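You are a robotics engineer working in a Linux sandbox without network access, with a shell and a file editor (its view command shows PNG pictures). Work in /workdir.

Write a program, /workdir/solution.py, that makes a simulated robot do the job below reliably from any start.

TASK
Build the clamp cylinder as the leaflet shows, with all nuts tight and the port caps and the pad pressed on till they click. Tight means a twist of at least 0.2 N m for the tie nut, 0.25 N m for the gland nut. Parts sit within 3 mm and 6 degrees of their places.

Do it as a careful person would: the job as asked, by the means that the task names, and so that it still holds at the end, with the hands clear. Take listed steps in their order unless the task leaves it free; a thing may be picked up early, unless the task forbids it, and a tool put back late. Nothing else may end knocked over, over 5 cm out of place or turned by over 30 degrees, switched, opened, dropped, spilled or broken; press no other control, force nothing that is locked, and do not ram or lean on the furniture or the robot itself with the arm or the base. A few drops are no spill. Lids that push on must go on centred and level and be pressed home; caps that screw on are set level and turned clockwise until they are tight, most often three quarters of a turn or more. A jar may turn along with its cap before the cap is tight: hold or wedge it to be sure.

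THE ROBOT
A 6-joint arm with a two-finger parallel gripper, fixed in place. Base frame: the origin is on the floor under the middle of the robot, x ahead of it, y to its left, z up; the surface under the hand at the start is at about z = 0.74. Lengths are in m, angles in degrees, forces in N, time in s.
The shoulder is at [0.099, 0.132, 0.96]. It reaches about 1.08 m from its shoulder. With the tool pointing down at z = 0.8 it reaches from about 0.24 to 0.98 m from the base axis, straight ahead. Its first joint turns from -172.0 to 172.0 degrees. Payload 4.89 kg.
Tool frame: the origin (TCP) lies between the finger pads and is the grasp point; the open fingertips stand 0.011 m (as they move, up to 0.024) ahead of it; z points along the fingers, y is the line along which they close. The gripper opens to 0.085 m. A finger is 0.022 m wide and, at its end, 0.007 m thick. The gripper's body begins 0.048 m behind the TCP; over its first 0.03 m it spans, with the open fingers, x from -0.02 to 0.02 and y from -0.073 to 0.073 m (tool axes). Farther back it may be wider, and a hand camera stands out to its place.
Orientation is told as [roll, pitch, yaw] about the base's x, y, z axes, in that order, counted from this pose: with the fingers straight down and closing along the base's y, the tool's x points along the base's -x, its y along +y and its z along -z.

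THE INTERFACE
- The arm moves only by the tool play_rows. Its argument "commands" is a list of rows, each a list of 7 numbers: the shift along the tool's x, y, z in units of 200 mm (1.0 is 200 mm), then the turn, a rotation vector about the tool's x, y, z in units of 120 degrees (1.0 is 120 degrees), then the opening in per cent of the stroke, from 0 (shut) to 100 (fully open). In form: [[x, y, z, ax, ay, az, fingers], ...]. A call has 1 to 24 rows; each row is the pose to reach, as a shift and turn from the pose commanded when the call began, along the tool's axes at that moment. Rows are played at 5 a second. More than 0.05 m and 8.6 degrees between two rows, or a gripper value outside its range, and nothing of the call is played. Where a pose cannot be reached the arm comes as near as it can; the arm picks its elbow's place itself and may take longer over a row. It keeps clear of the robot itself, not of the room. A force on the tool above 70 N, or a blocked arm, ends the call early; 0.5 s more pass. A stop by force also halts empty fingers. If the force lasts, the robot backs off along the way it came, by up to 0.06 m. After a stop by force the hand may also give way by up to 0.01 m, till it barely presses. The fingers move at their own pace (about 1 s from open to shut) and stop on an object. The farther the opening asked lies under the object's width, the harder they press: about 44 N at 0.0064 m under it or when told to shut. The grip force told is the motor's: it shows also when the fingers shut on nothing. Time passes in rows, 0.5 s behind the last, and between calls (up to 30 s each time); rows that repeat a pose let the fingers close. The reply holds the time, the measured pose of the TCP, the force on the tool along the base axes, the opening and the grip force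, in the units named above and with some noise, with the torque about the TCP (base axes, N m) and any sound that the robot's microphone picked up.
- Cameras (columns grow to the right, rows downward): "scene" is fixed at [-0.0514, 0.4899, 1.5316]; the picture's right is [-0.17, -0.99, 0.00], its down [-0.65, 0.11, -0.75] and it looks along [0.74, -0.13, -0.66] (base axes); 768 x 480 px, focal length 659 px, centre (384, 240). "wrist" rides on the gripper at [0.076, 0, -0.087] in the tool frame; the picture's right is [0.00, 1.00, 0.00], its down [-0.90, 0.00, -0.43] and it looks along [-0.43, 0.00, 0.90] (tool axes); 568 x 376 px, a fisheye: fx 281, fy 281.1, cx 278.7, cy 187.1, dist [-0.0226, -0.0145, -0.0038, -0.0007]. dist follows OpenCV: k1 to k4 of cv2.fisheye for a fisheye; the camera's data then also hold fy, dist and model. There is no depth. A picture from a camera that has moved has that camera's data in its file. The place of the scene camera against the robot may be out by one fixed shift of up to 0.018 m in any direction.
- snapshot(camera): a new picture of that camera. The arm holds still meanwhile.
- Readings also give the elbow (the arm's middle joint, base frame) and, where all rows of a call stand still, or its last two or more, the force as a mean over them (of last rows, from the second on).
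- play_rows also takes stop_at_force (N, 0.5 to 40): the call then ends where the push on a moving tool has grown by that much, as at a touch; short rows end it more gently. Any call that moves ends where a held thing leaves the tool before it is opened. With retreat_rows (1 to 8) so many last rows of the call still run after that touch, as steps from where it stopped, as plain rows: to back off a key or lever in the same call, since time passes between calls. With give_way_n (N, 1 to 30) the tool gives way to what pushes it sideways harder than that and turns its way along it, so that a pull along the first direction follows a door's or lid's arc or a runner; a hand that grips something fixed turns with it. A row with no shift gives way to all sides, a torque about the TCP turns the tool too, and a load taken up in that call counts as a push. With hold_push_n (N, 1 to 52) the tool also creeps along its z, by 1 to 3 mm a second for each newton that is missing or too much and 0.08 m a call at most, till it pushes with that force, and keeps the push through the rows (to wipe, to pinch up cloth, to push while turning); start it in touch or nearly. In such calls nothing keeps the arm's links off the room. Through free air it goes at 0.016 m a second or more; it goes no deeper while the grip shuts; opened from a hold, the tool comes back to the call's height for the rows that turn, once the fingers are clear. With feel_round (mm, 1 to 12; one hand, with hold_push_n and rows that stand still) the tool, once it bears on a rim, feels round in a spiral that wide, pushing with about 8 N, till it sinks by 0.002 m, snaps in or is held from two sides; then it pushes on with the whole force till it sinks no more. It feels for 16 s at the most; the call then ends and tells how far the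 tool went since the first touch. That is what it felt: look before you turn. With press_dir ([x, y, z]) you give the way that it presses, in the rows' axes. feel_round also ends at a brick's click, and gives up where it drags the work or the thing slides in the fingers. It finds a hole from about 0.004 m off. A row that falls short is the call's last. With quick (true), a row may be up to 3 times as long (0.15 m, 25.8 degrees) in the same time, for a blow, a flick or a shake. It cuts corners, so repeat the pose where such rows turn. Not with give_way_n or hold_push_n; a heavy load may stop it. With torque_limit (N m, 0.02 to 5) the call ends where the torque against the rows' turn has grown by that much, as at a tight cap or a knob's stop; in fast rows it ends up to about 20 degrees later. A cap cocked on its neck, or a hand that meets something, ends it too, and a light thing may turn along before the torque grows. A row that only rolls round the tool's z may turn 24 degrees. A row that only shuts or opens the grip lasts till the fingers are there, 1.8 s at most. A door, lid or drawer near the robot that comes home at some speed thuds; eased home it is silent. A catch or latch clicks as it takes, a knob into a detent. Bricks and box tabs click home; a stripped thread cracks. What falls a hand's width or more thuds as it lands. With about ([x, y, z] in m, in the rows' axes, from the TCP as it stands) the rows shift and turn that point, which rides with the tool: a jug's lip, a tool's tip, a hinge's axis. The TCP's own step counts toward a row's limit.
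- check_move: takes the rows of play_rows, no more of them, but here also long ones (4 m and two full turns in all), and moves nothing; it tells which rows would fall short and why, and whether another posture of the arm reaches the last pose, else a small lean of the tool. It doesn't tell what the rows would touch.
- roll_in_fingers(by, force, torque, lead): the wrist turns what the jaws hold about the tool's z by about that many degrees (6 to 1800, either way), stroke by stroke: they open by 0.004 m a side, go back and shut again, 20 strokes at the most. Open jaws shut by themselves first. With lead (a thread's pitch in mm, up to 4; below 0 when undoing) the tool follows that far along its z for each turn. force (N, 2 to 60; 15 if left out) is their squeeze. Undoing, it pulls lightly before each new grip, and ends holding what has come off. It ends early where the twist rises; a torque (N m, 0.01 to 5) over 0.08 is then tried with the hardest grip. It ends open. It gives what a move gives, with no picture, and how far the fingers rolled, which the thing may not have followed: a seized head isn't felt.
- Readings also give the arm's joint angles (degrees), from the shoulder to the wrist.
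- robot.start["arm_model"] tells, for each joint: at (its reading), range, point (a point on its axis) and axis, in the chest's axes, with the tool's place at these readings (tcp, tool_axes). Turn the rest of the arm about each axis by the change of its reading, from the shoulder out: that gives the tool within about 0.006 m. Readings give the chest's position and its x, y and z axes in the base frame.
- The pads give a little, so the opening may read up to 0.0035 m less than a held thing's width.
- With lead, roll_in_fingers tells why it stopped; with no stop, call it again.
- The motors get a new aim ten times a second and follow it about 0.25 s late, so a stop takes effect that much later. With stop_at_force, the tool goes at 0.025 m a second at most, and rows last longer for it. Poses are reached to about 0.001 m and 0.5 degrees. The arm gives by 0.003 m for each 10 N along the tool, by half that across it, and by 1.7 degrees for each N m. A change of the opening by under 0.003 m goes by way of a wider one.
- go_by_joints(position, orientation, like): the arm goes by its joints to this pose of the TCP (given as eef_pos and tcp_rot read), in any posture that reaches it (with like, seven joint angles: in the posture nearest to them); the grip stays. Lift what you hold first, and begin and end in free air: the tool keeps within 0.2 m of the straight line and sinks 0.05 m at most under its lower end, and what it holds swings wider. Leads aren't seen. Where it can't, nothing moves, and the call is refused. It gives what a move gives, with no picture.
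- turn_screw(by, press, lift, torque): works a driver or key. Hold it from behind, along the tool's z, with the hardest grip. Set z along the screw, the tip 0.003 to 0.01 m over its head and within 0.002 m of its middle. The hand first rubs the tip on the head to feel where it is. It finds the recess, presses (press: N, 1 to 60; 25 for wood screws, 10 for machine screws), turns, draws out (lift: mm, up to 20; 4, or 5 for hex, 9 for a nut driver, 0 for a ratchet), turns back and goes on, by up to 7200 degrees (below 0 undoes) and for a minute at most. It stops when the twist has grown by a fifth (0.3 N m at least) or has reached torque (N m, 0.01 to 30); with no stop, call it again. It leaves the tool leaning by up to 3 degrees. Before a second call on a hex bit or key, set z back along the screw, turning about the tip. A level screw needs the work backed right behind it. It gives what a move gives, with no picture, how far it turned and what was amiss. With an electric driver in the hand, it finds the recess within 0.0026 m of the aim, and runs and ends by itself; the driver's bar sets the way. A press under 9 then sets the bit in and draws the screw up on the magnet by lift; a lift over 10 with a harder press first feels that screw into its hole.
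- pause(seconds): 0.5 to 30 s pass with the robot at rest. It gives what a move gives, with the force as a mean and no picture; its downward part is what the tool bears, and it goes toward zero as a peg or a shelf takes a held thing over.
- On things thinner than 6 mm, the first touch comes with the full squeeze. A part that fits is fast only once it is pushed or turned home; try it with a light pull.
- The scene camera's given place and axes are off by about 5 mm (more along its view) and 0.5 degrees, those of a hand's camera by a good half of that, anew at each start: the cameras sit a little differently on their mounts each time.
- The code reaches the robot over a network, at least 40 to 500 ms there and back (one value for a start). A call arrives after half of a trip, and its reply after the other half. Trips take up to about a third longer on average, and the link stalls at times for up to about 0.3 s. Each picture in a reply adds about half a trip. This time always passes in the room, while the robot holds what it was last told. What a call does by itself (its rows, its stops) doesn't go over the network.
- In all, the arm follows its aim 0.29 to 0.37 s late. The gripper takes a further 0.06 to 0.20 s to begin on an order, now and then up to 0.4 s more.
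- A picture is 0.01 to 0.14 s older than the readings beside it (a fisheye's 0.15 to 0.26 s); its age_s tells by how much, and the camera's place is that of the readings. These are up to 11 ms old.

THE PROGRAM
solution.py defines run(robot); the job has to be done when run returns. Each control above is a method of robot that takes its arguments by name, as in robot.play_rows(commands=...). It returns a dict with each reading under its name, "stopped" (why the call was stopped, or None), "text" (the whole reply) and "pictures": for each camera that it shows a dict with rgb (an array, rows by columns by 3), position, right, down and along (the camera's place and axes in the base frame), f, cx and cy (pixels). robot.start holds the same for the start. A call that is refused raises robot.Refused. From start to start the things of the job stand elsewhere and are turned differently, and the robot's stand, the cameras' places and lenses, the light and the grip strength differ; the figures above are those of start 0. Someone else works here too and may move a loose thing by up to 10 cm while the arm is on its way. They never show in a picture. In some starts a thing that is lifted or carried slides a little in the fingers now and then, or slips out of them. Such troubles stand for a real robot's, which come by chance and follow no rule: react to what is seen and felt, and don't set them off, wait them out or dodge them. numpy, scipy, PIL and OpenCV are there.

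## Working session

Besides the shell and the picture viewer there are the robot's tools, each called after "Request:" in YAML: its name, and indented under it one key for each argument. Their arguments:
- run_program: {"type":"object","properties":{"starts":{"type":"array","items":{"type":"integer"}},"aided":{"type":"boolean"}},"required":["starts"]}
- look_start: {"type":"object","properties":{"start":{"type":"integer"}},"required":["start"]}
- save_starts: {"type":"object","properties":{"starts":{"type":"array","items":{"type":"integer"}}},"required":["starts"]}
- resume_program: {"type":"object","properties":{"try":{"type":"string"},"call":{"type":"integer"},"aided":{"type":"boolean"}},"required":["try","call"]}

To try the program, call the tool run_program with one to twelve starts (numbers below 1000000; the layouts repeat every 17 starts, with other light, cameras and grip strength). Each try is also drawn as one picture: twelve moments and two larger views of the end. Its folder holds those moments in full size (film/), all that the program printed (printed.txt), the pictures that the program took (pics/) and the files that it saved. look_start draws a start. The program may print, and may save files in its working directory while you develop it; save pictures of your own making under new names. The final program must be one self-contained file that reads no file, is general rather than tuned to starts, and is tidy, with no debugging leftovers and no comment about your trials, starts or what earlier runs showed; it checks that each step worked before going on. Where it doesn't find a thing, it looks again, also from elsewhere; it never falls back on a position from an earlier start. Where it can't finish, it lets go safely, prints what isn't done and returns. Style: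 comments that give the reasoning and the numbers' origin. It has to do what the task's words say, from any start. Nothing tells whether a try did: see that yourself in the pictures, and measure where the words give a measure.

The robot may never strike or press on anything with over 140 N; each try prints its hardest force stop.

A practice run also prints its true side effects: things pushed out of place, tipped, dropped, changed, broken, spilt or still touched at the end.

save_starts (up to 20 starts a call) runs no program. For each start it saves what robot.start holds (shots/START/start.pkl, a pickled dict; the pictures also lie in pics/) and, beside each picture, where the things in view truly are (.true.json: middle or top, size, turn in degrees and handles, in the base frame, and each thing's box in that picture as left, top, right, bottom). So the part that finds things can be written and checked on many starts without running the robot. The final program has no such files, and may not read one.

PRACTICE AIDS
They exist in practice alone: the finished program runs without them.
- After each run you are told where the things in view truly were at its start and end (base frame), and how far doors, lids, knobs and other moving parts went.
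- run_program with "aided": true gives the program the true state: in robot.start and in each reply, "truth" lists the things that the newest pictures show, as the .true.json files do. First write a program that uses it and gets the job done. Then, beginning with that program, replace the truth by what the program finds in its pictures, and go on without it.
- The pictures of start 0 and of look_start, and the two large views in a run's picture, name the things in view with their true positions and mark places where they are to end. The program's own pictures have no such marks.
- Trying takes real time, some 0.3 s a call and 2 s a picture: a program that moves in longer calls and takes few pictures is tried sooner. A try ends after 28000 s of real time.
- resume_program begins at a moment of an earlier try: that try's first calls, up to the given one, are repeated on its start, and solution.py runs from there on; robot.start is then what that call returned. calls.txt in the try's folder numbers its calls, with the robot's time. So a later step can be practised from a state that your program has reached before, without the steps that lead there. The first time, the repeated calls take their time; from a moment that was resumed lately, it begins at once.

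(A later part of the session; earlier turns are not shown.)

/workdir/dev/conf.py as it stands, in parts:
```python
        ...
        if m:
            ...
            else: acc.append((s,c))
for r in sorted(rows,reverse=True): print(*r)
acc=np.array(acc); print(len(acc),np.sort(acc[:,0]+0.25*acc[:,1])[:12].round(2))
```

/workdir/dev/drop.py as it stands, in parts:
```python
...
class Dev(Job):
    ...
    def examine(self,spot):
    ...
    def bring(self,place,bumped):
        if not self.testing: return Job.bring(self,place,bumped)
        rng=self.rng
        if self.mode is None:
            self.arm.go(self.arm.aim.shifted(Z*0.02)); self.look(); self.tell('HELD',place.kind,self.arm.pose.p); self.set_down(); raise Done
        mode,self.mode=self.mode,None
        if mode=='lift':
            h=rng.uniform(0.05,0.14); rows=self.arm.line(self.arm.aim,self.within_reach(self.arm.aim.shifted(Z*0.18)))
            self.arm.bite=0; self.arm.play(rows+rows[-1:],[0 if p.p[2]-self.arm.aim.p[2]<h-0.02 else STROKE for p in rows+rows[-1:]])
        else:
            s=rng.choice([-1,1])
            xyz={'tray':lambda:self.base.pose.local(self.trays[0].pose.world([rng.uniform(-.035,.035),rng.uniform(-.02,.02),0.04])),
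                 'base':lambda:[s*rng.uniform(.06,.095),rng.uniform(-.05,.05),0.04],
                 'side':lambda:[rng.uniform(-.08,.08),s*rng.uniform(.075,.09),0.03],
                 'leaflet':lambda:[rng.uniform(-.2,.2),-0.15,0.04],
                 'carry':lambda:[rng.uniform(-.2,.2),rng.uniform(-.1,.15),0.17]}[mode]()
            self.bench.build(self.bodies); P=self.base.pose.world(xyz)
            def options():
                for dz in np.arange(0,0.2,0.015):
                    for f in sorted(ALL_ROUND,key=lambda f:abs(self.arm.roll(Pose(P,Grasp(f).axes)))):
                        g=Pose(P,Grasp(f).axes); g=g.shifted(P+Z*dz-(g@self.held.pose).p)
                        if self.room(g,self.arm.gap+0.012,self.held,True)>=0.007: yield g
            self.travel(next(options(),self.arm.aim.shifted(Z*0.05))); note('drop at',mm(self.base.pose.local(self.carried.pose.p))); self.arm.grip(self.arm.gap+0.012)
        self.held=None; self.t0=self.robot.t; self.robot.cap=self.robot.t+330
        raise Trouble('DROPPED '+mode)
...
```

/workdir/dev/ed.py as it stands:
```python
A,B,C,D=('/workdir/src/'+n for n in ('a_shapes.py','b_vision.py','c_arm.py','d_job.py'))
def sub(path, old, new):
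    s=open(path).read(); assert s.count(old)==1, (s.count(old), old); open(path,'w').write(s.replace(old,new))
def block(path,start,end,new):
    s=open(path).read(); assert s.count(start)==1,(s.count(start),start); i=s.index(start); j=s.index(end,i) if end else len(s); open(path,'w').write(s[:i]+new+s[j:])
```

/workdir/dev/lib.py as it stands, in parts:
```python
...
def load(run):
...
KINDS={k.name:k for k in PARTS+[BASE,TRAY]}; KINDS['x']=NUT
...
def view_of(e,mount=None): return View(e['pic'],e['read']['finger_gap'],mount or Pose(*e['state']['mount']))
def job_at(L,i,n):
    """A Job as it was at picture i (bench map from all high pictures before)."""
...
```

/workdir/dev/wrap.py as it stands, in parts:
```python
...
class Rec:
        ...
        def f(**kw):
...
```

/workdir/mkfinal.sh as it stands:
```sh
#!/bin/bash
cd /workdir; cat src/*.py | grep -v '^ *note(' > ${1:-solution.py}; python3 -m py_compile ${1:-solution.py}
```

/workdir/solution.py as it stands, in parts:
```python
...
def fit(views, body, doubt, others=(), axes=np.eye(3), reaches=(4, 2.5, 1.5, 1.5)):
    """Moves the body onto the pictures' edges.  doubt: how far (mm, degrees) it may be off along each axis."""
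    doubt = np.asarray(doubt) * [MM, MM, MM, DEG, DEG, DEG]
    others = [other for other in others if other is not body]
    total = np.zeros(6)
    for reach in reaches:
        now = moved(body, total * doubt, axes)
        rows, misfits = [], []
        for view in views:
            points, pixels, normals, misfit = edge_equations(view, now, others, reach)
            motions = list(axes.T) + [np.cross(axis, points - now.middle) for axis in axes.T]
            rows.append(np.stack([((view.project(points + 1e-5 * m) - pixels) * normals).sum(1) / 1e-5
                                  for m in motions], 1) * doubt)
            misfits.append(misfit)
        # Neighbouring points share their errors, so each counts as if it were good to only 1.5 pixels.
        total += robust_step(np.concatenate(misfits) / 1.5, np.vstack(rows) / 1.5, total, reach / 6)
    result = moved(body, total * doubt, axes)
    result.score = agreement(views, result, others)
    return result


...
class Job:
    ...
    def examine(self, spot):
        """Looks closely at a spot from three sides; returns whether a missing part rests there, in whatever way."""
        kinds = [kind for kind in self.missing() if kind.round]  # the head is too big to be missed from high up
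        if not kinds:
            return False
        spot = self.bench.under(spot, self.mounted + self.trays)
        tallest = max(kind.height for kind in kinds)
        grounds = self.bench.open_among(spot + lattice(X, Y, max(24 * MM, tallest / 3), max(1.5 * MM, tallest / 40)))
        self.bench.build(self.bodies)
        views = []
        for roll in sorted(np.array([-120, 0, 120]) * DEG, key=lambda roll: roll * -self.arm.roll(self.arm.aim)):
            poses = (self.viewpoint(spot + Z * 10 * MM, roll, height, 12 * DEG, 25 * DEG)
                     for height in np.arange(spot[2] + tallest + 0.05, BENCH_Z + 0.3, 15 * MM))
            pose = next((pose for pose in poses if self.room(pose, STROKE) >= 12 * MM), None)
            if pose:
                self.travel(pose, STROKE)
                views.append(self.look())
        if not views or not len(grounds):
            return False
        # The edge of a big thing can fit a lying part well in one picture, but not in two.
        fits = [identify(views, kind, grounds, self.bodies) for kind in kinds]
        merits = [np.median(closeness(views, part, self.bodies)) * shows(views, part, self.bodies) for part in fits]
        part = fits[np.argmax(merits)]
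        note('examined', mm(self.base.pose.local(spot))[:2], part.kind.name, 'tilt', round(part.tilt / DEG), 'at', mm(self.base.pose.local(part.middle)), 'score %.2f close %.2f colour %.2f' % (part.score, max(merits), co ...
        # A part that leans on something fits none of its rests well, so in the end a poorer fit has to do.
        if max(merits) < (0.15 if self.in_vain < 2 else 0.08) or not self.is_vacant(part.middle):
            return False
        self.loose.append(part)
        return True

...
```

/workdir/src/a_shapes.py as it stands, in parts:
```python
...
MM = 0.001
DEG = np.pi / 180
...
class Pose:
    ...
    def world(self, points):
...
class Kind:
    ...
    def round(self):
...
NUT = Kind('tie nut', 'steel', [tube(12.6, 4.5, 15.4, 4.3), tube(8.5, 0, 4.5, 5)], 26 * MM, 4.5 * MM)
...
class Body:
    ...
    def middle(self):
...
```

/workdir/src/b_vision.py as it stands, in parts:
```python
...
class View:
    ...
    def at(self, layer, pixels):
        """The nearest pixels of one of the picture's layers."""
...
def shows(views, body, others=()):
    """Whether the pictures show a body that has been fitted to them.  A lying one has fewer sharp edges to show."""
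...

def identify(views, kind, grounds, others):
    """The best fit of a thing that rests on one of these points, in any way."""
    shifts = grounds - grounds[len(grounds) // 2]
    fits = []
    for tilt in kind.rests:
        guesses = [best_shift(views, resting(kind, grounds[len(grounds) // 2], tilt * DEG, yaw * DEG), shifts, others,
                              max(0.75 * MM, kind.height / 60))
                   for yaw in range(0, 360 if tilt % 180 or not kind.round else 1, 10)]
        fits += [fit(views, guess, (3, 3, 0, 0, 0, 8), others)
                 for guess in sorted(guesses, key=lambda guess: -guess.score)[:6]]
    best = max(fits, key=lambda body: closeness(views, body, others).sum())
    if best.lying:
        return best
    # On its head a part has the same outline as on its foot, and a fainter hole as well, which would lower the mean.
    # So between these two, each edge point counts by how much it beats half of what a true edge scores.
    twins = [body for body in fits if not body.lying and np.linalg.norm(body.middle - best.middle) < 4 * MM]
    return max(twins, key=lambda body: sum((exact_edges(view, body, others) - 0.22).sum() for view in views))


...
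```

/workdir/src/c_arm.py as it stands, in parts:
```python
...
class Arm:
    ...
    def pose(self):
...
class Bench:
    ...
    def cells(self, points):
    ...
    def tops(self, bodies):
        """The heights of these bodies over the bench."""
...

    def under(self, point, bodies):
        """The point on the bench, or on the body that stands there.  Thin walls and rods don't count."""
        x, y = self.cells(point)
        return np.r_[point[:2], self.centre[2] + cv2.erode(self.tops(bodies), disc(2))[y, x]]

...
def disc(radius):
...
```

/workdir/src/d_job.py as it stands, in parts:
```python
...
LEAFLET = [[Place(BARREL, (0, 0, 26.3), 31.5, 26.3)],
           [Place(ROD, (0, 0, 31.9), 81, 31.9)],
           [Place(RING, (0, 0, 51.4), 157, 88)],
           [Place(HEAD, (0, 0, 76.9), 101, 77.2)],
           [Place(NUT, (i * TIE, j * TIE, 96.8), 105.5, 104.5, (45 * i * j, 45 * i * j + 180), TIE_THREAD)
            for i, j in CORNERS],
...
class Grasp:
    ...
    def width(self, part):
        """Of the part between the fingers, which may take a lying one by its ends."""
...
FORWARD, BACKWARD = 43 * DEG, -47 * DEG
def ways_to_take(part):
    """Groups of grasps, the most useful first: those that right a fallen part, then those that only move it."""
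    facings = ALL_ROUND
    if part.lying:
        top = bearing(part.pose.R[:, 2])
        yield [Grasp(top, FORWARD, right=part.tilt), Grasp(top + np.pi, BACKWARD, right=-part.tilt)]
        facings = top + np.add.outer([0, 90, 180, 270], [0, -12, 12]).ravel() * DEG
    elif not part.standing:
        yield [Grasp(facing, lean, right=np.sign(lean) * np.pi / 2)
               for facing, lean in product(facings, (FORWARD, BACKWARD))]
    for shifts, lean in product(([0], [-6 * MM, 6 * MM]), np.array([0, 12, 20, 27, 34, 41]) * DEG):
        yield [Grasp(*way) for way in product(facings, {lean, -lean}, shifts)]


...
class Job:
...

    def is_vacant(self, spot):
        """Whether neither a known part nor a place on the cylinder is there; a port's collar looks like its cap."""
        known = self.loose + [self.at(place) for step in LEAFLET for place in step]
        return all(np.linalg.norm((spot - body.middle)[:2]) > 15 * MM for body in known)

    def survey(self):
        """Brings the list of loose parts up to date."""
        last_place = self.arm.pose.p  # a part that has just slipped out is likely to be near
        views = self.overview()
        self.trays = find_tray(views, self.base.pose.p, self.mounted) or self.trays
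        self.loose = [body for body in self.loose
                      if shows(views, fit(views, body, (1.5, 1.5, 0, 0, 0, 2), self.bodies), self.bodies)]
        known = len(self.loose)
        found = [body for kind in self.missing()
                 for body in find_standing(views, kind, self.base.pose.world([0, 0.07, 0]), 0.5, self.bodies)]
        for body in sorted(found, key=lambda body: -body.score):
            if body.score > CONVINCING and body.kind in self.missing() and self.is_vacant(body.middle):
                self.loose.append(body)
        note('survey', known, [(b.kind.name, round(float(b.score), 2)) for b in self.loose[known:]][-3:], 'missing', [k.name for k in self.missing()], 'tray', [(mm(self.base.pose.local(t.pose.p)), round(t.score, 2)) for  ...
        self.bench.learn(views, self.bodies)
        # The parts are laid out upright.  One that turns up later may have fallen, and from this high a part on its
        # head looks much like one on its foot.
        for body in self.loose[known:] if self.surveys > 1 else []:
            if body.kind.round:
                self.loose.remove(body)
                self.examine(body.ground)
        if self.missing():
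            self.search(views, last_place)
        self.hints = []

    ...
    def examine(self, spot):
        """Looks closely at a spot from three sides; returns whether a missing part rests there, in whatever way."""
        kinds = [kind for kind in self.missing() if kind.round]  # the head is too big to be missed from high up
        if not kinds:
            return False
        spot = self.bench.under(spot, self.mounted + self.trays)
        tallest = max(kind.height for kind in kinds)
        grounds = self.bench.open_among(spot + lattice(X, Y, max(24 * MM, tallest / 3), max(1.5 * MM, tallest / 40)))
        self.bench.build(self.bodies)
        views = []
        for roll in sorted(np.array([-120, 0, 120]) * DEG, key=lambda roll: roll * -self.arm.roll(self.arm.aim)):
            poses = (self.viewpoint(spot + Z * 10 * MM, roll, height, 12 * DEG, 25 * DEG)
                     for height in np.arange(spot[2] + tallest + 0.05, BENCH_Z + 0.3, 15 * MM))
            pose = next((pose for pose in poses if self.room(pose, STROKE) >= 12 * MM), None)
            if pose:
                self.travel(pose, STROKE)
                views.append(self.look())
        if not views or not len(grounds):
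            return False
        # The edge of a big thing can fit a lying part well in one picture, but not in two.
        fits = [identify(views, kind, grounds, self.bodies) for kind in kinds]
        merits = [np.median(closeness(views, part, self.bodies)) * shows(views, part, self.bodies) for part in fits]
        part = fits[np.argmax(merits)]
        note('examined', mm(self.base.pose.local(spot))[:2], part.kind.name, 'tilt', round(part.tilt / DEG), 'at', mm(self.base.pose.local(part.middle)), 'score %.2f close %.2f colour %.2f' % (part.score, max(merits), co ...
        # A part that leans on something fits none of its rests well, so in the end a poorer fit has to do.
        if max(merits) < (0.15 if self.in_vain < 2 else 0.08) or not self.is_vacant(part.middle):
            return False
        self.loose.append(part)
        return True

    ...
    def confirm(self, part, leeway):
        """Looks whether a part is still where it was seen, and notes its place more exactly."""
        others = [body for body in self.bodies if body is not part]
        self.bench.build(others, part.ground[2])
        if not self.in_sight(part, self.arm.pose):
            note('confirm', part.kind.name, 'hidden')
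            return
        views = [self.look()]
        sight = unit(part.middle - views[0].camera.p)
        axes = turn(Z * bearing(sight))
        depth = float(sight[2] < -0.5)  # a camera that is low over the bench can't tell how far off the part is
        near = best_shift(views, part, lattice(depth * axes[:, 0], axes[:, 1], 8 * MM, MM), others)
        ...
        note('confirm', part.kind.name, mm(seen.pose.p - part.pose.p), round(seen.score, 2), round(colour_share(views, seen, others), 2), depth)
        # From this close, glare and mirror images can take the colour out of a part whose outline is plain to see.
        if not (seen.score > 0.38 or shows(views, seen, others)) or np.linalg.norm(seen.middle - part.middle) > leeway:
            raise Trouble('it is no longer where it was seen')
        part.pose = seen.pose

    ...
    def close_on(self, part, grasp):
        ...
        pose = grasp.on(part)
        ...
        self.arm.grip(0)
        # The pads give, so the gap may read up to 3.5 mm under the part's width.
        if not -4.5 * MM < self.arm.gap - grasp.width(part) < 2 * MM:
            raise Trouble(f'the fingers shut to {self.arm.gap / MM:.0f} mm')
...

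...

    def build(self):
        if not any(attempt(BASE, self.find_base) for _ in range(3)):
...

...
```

```bash
cd /workdir; sed -i 's/sorted(rows,reverse=True)/sorted(rows,key=lambda r:r[:2],reverse=True)/' dev/conf.py; python3 dev/conf.py
```

```text
0.58 0.3 0.5 clamp pad 0 1.0 018_start7 0
0.58 0.0 0.7 clamp pad 180 1.0 018_start9 0
0.57 0.28 0.5 clamp pad 0 1.0 018_start10 0
0.57 0.25 0.1 clamp pad 0 1.0 018_start10 0
0.56 0.28 0.1 clamp pad 0 1.0 018_start10 0
0.56 0.28 0.1 clamp pad 0 1.0 018_start10 0
0.56 0.25 0.5 clamp pad 0 1.0 018_start10 ?
0.55 0.28 0.1 clamp pad 0 1.0 018_start10 ?
0.55 0.25 0.4 clamp pad 0 1.0 018_start10 0
0.55 0.25 0.4 clamp pad 0 1.0 018_start9 0
0.55 0.25 0.1 clamp pad 0 1.0 018_start9 ?
0.55 0.22 0.1 clamp pad 0 1.0 018_start9 0
0.46 0.32 1.0 tie nut 90 1.0 018_start8 0
0.44 0.34 1.3 tie nut 90 1.0 018_start8 0
0.44 0.32 1.3 tie nut 90 1.0 018_start8 0
0.44 0.32 1.6 tie nut 90 1.0 018_start8 485
0.44 0.0 5.9 tie nut 0 1.0 018_start2 0
0.43 0.32 1.6 tie nut 90 1.0 018_start8 0
0.42 0.34 1.1 tie nut 90 1.0 018_start8 0
0.36 0.27 0.1 tie nut 90 1.0 022_start62 0
0.35 0.28 0.7 piston rod 100 1.0 020_start36 0
0.34 0.97 11.0 clamp pad 0 1.0 020_start37 0
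0.31 0.33 3.5 tie nut 90 1.0 022_start62 ?
0.25 0.98 0.7 tie nut 180 1.0 018_start7 0
0.25 0.96 0.4 tie nut 0 0.0 021_start52 0
0.25 0.29 0.0 tie nut 90 0.0 022_start62 ?
0.23 0.96 0.1 tie nut 0 0.0 021_start52 0
0.21 0.0 0.2 tie nut 0 1.0 018_start2 1
0.17 0.96 0.6 stop ring 0 1.0 022_start54 0
0.15 0.82 0.4 blue port cap 0 0.0 020_start34 2
0.07 0.6 6.9 head 0 1.0 018_start0 ?
0.06 0.96 1.2 tie nut 0 1.0 021_start52 0
0.06 0.96 0.1 tie nut 0 1.0 021_start52 0
0.05 0.2 1.3 barrel 0 1.0 022_start55 ?
0.04 0.04 1.1 stop ring 0 1.0 021_start51 ?
0.03 0.72 0.6 wiper 90 1.0 022_start62 9
0.02 0.16 0.5 stop ring 0 1.0 022_start57 ?
0.02 0.12 0.0 stop ring 0 1.0 022_start64 ?
0.02 0.0 0.1 tie nut 0 1.0 020_start39 ?
0.02 0.0 0.9 tie nut 0 1.0 021_start45 ?
0.02 0.0 0.9 stop ring 0 1.0 022_start54 ?
0.01 0.47 0.6 gland nut 90 1.0 018_start7 389
0.01 0.08 1.5 gland nut 0 1.0 021_start47 ?
0.01 0.0 0.1 barrel 0 1.0 022_start53 ?
0.01 0.0 0.0 blue port cap 0 0.0 022_start61 ?
0.0 0.0 0.0 blue port cap 90 0.0 018_start1 ?
0.0 0.0 0.0 blue port cap 90 0.0 018_start1 0
0.0 0.0 0.0 blue port cap 90 0.0 018_start1 0
0.0 0.0 0.0 blue port cap 90 0.0 018_start1 0
0.0 0.0 0.0 blue port cap 90 0.0 018_start1 0
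0.0 0.0 0.0 wiper 0 1.0 018_start1 0
0.0 0.0 0.0 wiper 0 1.0 018_start1 0
0.0 0.0 0.0 wiper 0 1.0 018_start1 0
0.0 0.0 0.0 wiper 0 1.0 018_start1 0
0.0 0.0 0.0 wiper 0 1.0 018_start1 0
0.0 0.0 0.0 wiper 0 1.0 018_start1 ?
0.0 0.0 0.0 wiper 0 1.0 018_start11 ?
0.0 0.0 0.0 wiper 0 1.0 018_start11 0
0.0 0.0 0.0 wiper 0 1.0 018_start11 0
0.0 0.0 0.0 wiper 0 1.0 018_start11 0
0.0 0.0 0.0 wiper 0 1.0 018_start11 0
0.0 0.0 0.0 wiper 0 1.0 018_start11 ?
0.0 0.0 0.0 tie nut 0 1.0 018_start2 0
0.0 0.0 0.0 tie nut 0 1.0 018_start2 0
0.0 0.0 0.0 tie nut 0 1.0 018_start2 0
0.0 0.0 0.0 tie nut 0 1.0 018_start2 ?
-0.0 0.0 0.0 tie nut 0 1.0 018_start5 ?
0.0 0.0 1.2 barrel 0 1.0 018_start7 ?
0.0 0.0 0.5 stop ring 0 1.0 020_start32 ?
0.0 0.0 0.0 tie nut 0 1.0 021_start50 ?
-0.01 0.0 0.0 tie nut 0 1.0 019_start19 ?
-0.02 0.0 0.6 tie nut 0 1.0 021_start49 ?
-0.04 0.15 0.5 barrel 0 1.0 018_start6 ?
2319 [0.44 0.44 0.44 0.45 0.45 0.45 0.47 0.47 0.48 0.48 0.49 0.5 ]
```

```bash
cd /workdir; cat > /tmp/e2.py <<'EOF'
exec(open('/workdir/dev/ed.py').read())
sub(D,'''        # From this close, glare and mirror images can take the colour out of a part whose outline is plain to see.
        if not (seen.score > 0.38 or shows(views, seen, others)) or np.linalg.norm(seen.middle - part.middle) > leeway:
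''','''        # From this close, glare and shade can take the colour out of a part, so only the outline counts.  An empty
        # place scores under 0.1.
        if seen.score < 0.14 or np.linalg.norm(seen.middle - part.middle) > leeway:
''')
block(D,"    def is_vacant(","    def survey(",'''    def is_vacant(self, spots):
        """Whether neither a known part nor a place on the cylinder is there; a port's collar looks like its cap."""
        known = [body.middle[:2] for body in self.loose + [self.at(place) for step in LEAFLET for place in step]]
        return np.linalg.norm(spots[..., None, :2] - known, axis=-1).min(-1) > 15 * MM

''')
block(C,"    def under(","    def build(",'''    def under(self, points, bodies):
        """The points on the bench, or on the bodies that stand there.  Thin walls and rods don't count."""
        x, y = self.cells(points).T
        levels = self.centre[2] + cv2.erode(self.tops(bodies), disc(2))[y, x]
        return np.stack([points[..., 0], points[..., 1], levels], -1)

''')
sub(D,'''        self.bench.build(self.bodies)
        views = []
        for roll in sorted(''','''        grounds = self.bench.under(grounds[self.is_vacant(grounds)], self.mounted + self.trays)
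        self.bench.build(self.bodies)
        views = []
        for roll in sorted(''')
sub(D,'''        # The pads give, so the gap may read up to 3.5 mm under the part's width.
        if not -4.5 * MM < self.arm.gap - grasp.width(part) < 2 * MM:''','''        # The pads give, so the gap may read up to 3.5 mm under the part's width.  A fallen one may be caught askew.
        if not -4.5 * MM < self.arm.gap - grasp.width(part) < (2 if part.standing else 12) * MM:''')
EOF
python3 /tmp/e2.py
cat > dev/exam.py <<'EOF'
# replays examine() on recorded pictures, for cases near the base or near other parts
exec(open('/workdir/dev/lib.py').read())
import re
from multiprocessing import Pool
def cases(f):
    snaps=[]; run=f.split('/')[-2]; out=[]; seen=set()
    for l in open(f):
        m=re.match(r'\d+ snap (\d+)',l)
        if m: snaps.append(int(m[1]))
        m=re.match(r'\s+# examined \[(.*?), (.*?)\] ([a-z ]+) tilt (\d+) at \[(.*?), (.*?), (.*?)\]',l)
        if m: last=(m,snaps[-3:])
        m2=re.match(r'\s+# examine (\w+) truth \[(.*?), (.*?), (.*?)\] (\d+)',l)
        if m2:
            m,S=last; x,y,z=map(float,m2.groups()[1:4]); sx,sy=float(m[1]),float(m[2])
            bad=m2[1]=='False' or np.hypot(x-float(m[5]),y-float(m[6]))>4
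            key=(m[3],round(sx/8),round(sy/8))
            if np.hypot(x-sx,y-sy)<30 and (bad or (abs(x)<125 and abs(y)<85)) and key not in seen:
                seen.add(key); out.append((run,S,(sx,sy),(x,y,z,int(m2[5])),m[3],m2[1],(float(m[5]),float(m[6]),float(m[7]),int(m[4]))))
    return out
LAST=[None]
def note(*a): LAST[0]=a
def work(f):
    C=cases(f)
    if not C: return
    run=C[0][0]; L=load(run)
    for _,S,s,t,name,ok,old in C:
        j=job_at(L,S[0],int(run.split('start')[1])%17); V=[view_of(L[i]) for i in S]
        j.loose=[Body(NUT if b.kind.name=='x' else b.kind,b.pose) for b in j.loose]
        j.missing=lambda: [KINDS[name]]; j.travel=lambda *a: None; j.room=lambda *a: 1; j.look=lambda: V.pop(0)
        r=j.examine(j.base.pose.world([s[0]*MM,s[1]*MM,0])); a=LAST[0]
        e=lambda p:np.linalg.norm(np.array(p[:3])-t[:3])
        print(run[2:],S[0],name[:9],t[3],'| old',ok[0],'%.0f'%e(old),old[3],'| new',str(r)[0],'%.0f'%e(a[6]),a[4],a[7],flush=True)
if __name__=='__main__':
    Pool(2).map(work,sorted(glob.glob('/workdir/runs/02[02]*/trace.txt')),1)
EOF
time OMP_NUM_THREADS=1 timeout 570 python3 dev/exam.py
```

```text
0_start31 32 blue port 89 | old T 1 90 | new T 1 90 score 0.37 close 0.24 colour 0.95
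0_start29 116 clamp pad 0 | old T 1 0 | new T 1 0 score 0.59 close 0.43 colour 0.97
0_start31 39 blue port 89 | old T 1 90 | new T 1 90 score 0.35 close 0.19 colour 0.87
0_start29 135 tie nut 0 | old T 1 0 | new T 1 0 score 0.57 close 0.49 colour 0.98
0_start31 46 blue port 89 | old T 1 90 | new T 1 90 score 0.38 close 0.20 colour 0.91
0_start32 135 tie nut 0 | old T 1 0 | new T 1 0 score 0.56 close 0.45 colour 0.98
0_start31 117 tie nut 0 | old T 0 0 | new T 0 0 score 0.54 close 0.42 colour 0.99
0_start33 28 tie nut 0 | old T 1 0 | new T 1 0 score 0.59 close 0.43 colour 0.99
0_start34 106 blue port 149 | old T 3 0 | new T 4 180 score 0.35 close 0.21 colour 0.80
0_start33 36 tie nut 0 | old T 1 0 | new T 1 0 score 0.57 close 0.38 colour 0.99
0_start33 112 stop ring 0 | old T 2 0 | new T 2 0 score 0.61 close 0.54 colour 0.98
0_start35 111 wiper 0 | old T 1 0 | new T 1 0 score 0.63 close 0.40 colour 0.96
0_start33 129 piston ro 90 | old T 12 100 | new F 15 100 score 0.24 close 0.14 colour 0.89
0_start36 61 piston ro 21 | old F 24 0 | new F 24 0 score 0.19 close 0.00 colour 0.97
0_start37 154 wiper 124 | old F 2 90 | new F 1 90 score 0.30 close 0.13 colour 0.96
0_start38 81 wiper 0 | old T 1 0 | new T 1 0 score 0.56 close 0.40 colour 0.99
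0_start38 88 wiper 0 | old T 1 0 | new T 1 0 score 0.57 close 0.43 colour 0.99
0_start40 35 gland bus 0 | old T 2 0 | new T 2 0 score 0.46 close 0.32 colour 0.73
0_start40 135 clamp pad 0 | old T 1 0 | new T 1 0 score 0.61 close 0.48 colour 0.99
2_start53 51 red port  180 | old T 0 180 | new T 0 180 score 0.65 close 0.51 colour 0.92
2_start54 84 stop ring 27 | old F 6 0 | new F 6 0 score 0.27 close 0.00 colour 0.90
2_start53 77 blue port 0 | old T 1 0 | new T 1 0 score 0.56 close 0.43 colour 0.91
2_start54 91 wiper 27 | old T 28 0 | new T 28 0 score 0.44 close 0.41 colour 0.79
2_start53 104 tie nut 0 | old T 1 0 | new T 1 0 score 0.58 close 0.48 colour 0.99
2_start54 94 stop ring 27 | old F 6 0 | new F 6 0 score 0.27 close 0.00 colour 0.85
2_start55 53 tie nut 47 | old T 4 90 | new T 4 90 score 0.19 close 0.16 colour 0.99
2_start56 51 tie nut 0 | old T 0 0 | new T 0 0 score 0.55 close 0.45 colour 0.99
2_start55 66 tie nut 30 | old F 32 90 | new T 3 90 score 0.23 close 0.16 colour 0.97
2_start56 75 wiper 0 | old T 1 0 | new T 1 0 score 0.62 close 0.45 colour 0.98
2_start57 66 tie nut 180 | old T 2 180 | new T 2 180 score 0.44 close 0.33 colour 0.99
2_start56 159 clamp pad 38 | old T 26 0 | new T 26 0 score 0.56 close 0.39 colour 0.94
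2_start57 75 tie nut 180 | old T 13 180 | new T 13 180 score 0.42 close 0.29 colour 0.99
2_start56 162 tie nut 38 | old F 28 180 | new F 6 90 score 0.13 close 0.00 colour 0.77
2_start57 78 tie nut 180 | old T 13 180 | new T 13 180 score 0.44 close 0.32 colour 0.99
2_start57 87 tie nut 180 | old T 2 180 | new T 2 180 score 0.43 close 0.30 colour 0.99
2_start58 37 red port  0 | old T 0 0 | new T 0 0 score 0.57 close 0.36 colour 0.98
2_start57 90 tie nut 180 | old F 10 180 | new F 9 90 score 0.21 close 0.12 colour 0.99
2_start58 49 blue port 180 | old T 29 0 | new T 29 0 score 0.59 close 0.34 colour 0.92
2_start59 72 wiper 90 | old F 15 90 | new T 0 90 score 0.46 close 0.32 colour 0.99
2_start58 71 tie nut 180 | old F 27 0 | new T 1 180 score 0.49 close 0.41 colour 0.99
2_start61 136 tie nut 0 | old T 1 0 | new T 1 0 score 0.45 close 0.34 colour 0.99
2_start58 87 tie nut 180 | old F 27 0 | new T 1 180 score 0.49 close 0.41 colour 0.99
2_start62 31 wiper 0 | old T 10 0 | new T 2 0 score 0.52 close 0.32 colour 0.99
2_start62 34 wiper 32 | old F 7 0 | new F 7 0 score 0.28 close 0.14 colour 0.82
2_start62 41 wiper 32 | old T 3 90 | new T 3 90 score 0.23 close 0.17 colour 0.81
real	4m48.390s
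user	8m33.889s
sys	0m9.990s
```

```bash
cd /workdir; cat > /tmp/e3.py <<'EOF'
exec(open('/workdir/dev/ed.py').read())
sub(D,'''        known = [body.middle[:2] for body in self.loose + [self.at(place) for step in LEAFLET for place in step]]
        return np.linalg.norm(spots[..., None, :2] - known, axis=-1).min(-1) > 15 * MM
''','''        known = [body.middle for body in self.loose + [self.at(place) for step in LEAFLET for place in step]]
        # Height counts for less, since a spot may be a part's middle or the ground under it.
        return np.linalg.norm((spots[..., None, :] - known) * [1, 1, 0.25], axis=-1).min(-1) > 15 * MM
''')
sub(B,'''def identify(views, kind, grounds, others):
    """The best fit of a thing that rests on one of these points, in any way."""''','''def identify(views, kind, grounds, others, leaning=False):
    """The best fit of a thing that rests on one of these points in any way, and if so asked may lean on another."""''')
sub(B,"    for tilt in kind.rests:\n","    for tilt in kind.rests + (33, 52, 128, 147) * leaning:\n")
sub(D,"identify(views, kind, grounds, self.bodies) for kind","identify(views, kind, grounds, self.bodies, self.in_vain > 0) for kind")
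sub(D,'''        yield [Grasp(top, FORWARD, right=part.tilt), Grasp(top + np.pi, BACKWARD, right=-part.tilt)]
''','''        if part.tilt < 110 * DEG:
            yield [Grasp(top, FORWARD, right=part.tilt), Grasp(top + np.pi, BACKWARD, right=-part.tilt)]
''')
EOF
python3 /tmp/e3.py
sed -e 's/bad=m2\[1\].*/bad=8<int(m2[5])<70 or 105<int(m2[5])<172 or (int(m2[5])==90 and m[3] in ("tie nut","piston rod") and S[0]%4==0)/; s/(bad or (abs(x)<125 and abs(y)<85))/bad/; s/j.missing=lambda/j.in_vain=1; j.missing=lambda/' dev/exam.py > dev/exam2.py; time OMP_NUM_THREADS=1 timeout 570 python3 dev/exam2.py
```

```text
0_start34 106 blue port 149 | old T 3 0 | new T 0 147 score 0.60 close 0.45 colour 0.97
0_start31 100 tie nut 90 | old T 1 90 | new T 1 90 score 0.33 close 0.23 colour 0.86
0_start37 73 clamp pad 42 | old T 8 0 | new T 1 33 score 0.51 close 0.19 colour 0.97
0_start36 61 piston ro 21 | old F 24 0 | new T 17 33 score 0.23 close 0.17 colour 0.86
0_start37 120 tie nut 90 | old T 1 90 | new T 1 90 score 0.28 close 0.19 colour 0.81
2_start54 69 stop ring 27 | old T 6 0 | new T 2 147 score 0.62 close 0.39 colour 0.94
0_start37 154 wiper 124 | old F 2 90 | new T 0 52 score 0.59 close 0.30 colour 0.99
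2_start54 81 stop ring 26 | old T 6 0 | new T 2 147 score 0.56 close 0.39 colour 0.93
2_start55 53 tie nut 47 | old T 4 90 | new T 2 52 score 0.41 close 0.18 colour 0.96
2_start54 91 wiper 27 | old T 28 0 | new T 28 0 score 0.44 close 0.41 colour 0.79
2_start55 66 tie nut 30 | old F 32 90 | new F 2 33 score 0.42 close 0.12 colour 0.97
2_start54 94 stop ring 27 | old F 6 0 | new T 2 33 score 0.60 close 0.40 colour 0.90
2_start56 159 clamp pad 38 | old T 26 0 | new T 26 0 score 0.56 close 0.39 colour 0.94
2_start62 34 wiper 32 | old F 7 0 | new T 1 147 score 0.51 close 0.28 colour 0.97
2_start56 162 tie nut 38 | old F 28 180 | new T 1 33 score 0.35 close 0.29 colour 0.82
2_start62 41 wiper 32 | old T 3 90 | new T 1 33 score 0.52 close 0.38 colour 0.99
2_start62 124 tie nut 90 | old T 1 90 | new T 1 90 score 0.27 close 0.17 colour 0.84
real	4m34.888s
user	7m50.689s
sys	0m26.369s
```

```bash
cd /workdir; cat > /tmp/e4.py <<'EOF'
exec(open('/workdir/dev/ed.py').read())
sub(B,'''    fits = []
    for tilt in kind.rests + (33, 52, 128, 147) * leaning:
''','''    leans = [tilt for tilt in (33, 52, 128, 147) if leaning and tilt < max(kind.rests)]  # between the rests
    fits = []
    for tilt in (*kind.rests, *leans):
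''')
sub(D,'''        # The edge of a big thing can fit a lying part well in one picture, but not in two.
        fits = [identify(views, kind, grounds, self.bodies, self.in_vain > 0) for kind in kinds]
''','''        fits = [identify(views, kind, grounds, self.bodies, leaning=self.in_vain > 0) for kind in kinds]
        # The edge of a big thing can fit a lying part well in one picture, but not in two.
''')
sub(D,"        # A part that leans on something fits none of its rests well, so in the end a poorer fit has to do.\n",
"        # A part in a nook is hidden from some sides, so in the end a poorer fit has to do.\n")
sub(D,"        if part.tilt < 110 * DEG:\n","        if part.tilt < 110 * DEG:  # the hand can't turn it back by more\n")
EOF
python3 /tmp/e4.py; ./mkfinal.sh; awk 'length>120{print FILENAME": "FNR}' solution.py; grep -n "mm(\|note(\|open(\|pickle\|truth" solution.py; python3 -m pyflakes solution.py 2>&1 | head; wc solution.py; cp -r src bak/src_023; cp solution.py bak/final_023.py; sed -n '/def examine/,/def find_at/p' solution.py
```

```text
python3.13: No module named pyflakes
 1767 12249 93531 solution.py
    def examine(self, spot):
        """Looks closely at a spot from three sides; returns whether a missing part rests there, in whatever way."""
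        kinds = [kind for kind in self.missing() if kind.round]  # the head is too big to be missed from high up
        if not kinds:
            return False
        spot = self.bench.under(spot, self.mounted + self.trays)
        tallest = max(kind.height for kind in kinds)
        grounds = self.bench.open_among(spot + lattice(X, Y, max(24 * MM, tallest / 3), max(1.5 * MM, tallest / 40)))
        grounds = self.bench.under(grounds[self.is_vacant(grounds)], self.mounted + self.trays)
        self.bench.build(self.bodies)
        views = []
        for roll in sorted(np.array([-120, 0, 120]) * DEG, key=lambda roll: roll * -self.arm.roll(self.arm.aim)):
            poses = (self.viewpoint(spot + Z * 10 * MM, roll, height, 12 * DEG, 25 * DEG)
                     for height in np.arange(spot[2] + tallest + 0.05, BENCH_Z + 0.3, 15 * MM))
            pose = next((pose for pose in poses if self.room(pose, STROKE) >= 12 * MM), None)
            if pose:
                self.travel(pose, STROKE)
                views.append(self.look())
        if not views or not len(grounds):
            return False
        fits = [identify(views, kind, grounds, self.bodies, leaning=self.in_vain > 0) for kind in kinds]
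        # The edge of a big thing can fit a lying part well in one picture, but not in two.
        merits = [np.median(closeness(views, part, self.bodies)) * shows(views, part, self.bodies) for part in fits]
        part = fits[np.argmax(merits)]
        # A part in a nook is hidden from some sides, so in the end a poorer fit has to do.
        if max(merits) < (0.15 if self.in_vain < 2 else 0.08) or not self.is_vacant(part.middle):
            return False
        self.loose.append(part)
        return True

    def in_sight(self, part, pose):
        """Whether nothing on the bench's map stands between the part and the hand camera at this pose."""
        return self.bench.room(np.linspace(part.middle, (pose @ CAMERA).p, 40)) > 0

    def confirm(self, part, leeway):
        """Looks whether a part is still where it was seen, and notes its place more exactly."""
        others = [body for body in self.bodies if body is not part]
        self.bench.build(others, part.ground[2])
        if not self.in_sight(part, self.arm.pose):
            return
        views = [self.look()]
        sight = unit(part.middle - views[0].camera.p)
        axes = turn(Z * bearing(sight))
        depth = float(sight[2] < -0.5)  # a camera that is low over the bench can't tell how far off the part is
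        near = best_shift(views, part, lattice(depth * axes[:, 0], axes[:, 1], 8 * MM, MM), others)
        # The mirror images on a lying steel part can fit nearly as well as its edges, so the nearer fit is favoured.
        seen = max((fit(views, guess, (3 * depth, 3, 0, 0, 0, 5), others, axes) for guess in (part, near)),
                   key=lambda body: body.score - 0.012 * np.linalg.norm(body.middle - part.middle) / MM)
        # From this close, glare and shade can take the colour out of a part, so only the outline counts.  An empty
        # place scores under 0.1.
        if seen.score < 0.14 or np.linalg.norm(seen.middle - part.middle) > leeway:
            raise Trouble('it is no longer where it was seen')
        part.pose = seen.pose

    def find_at(self, place):
```

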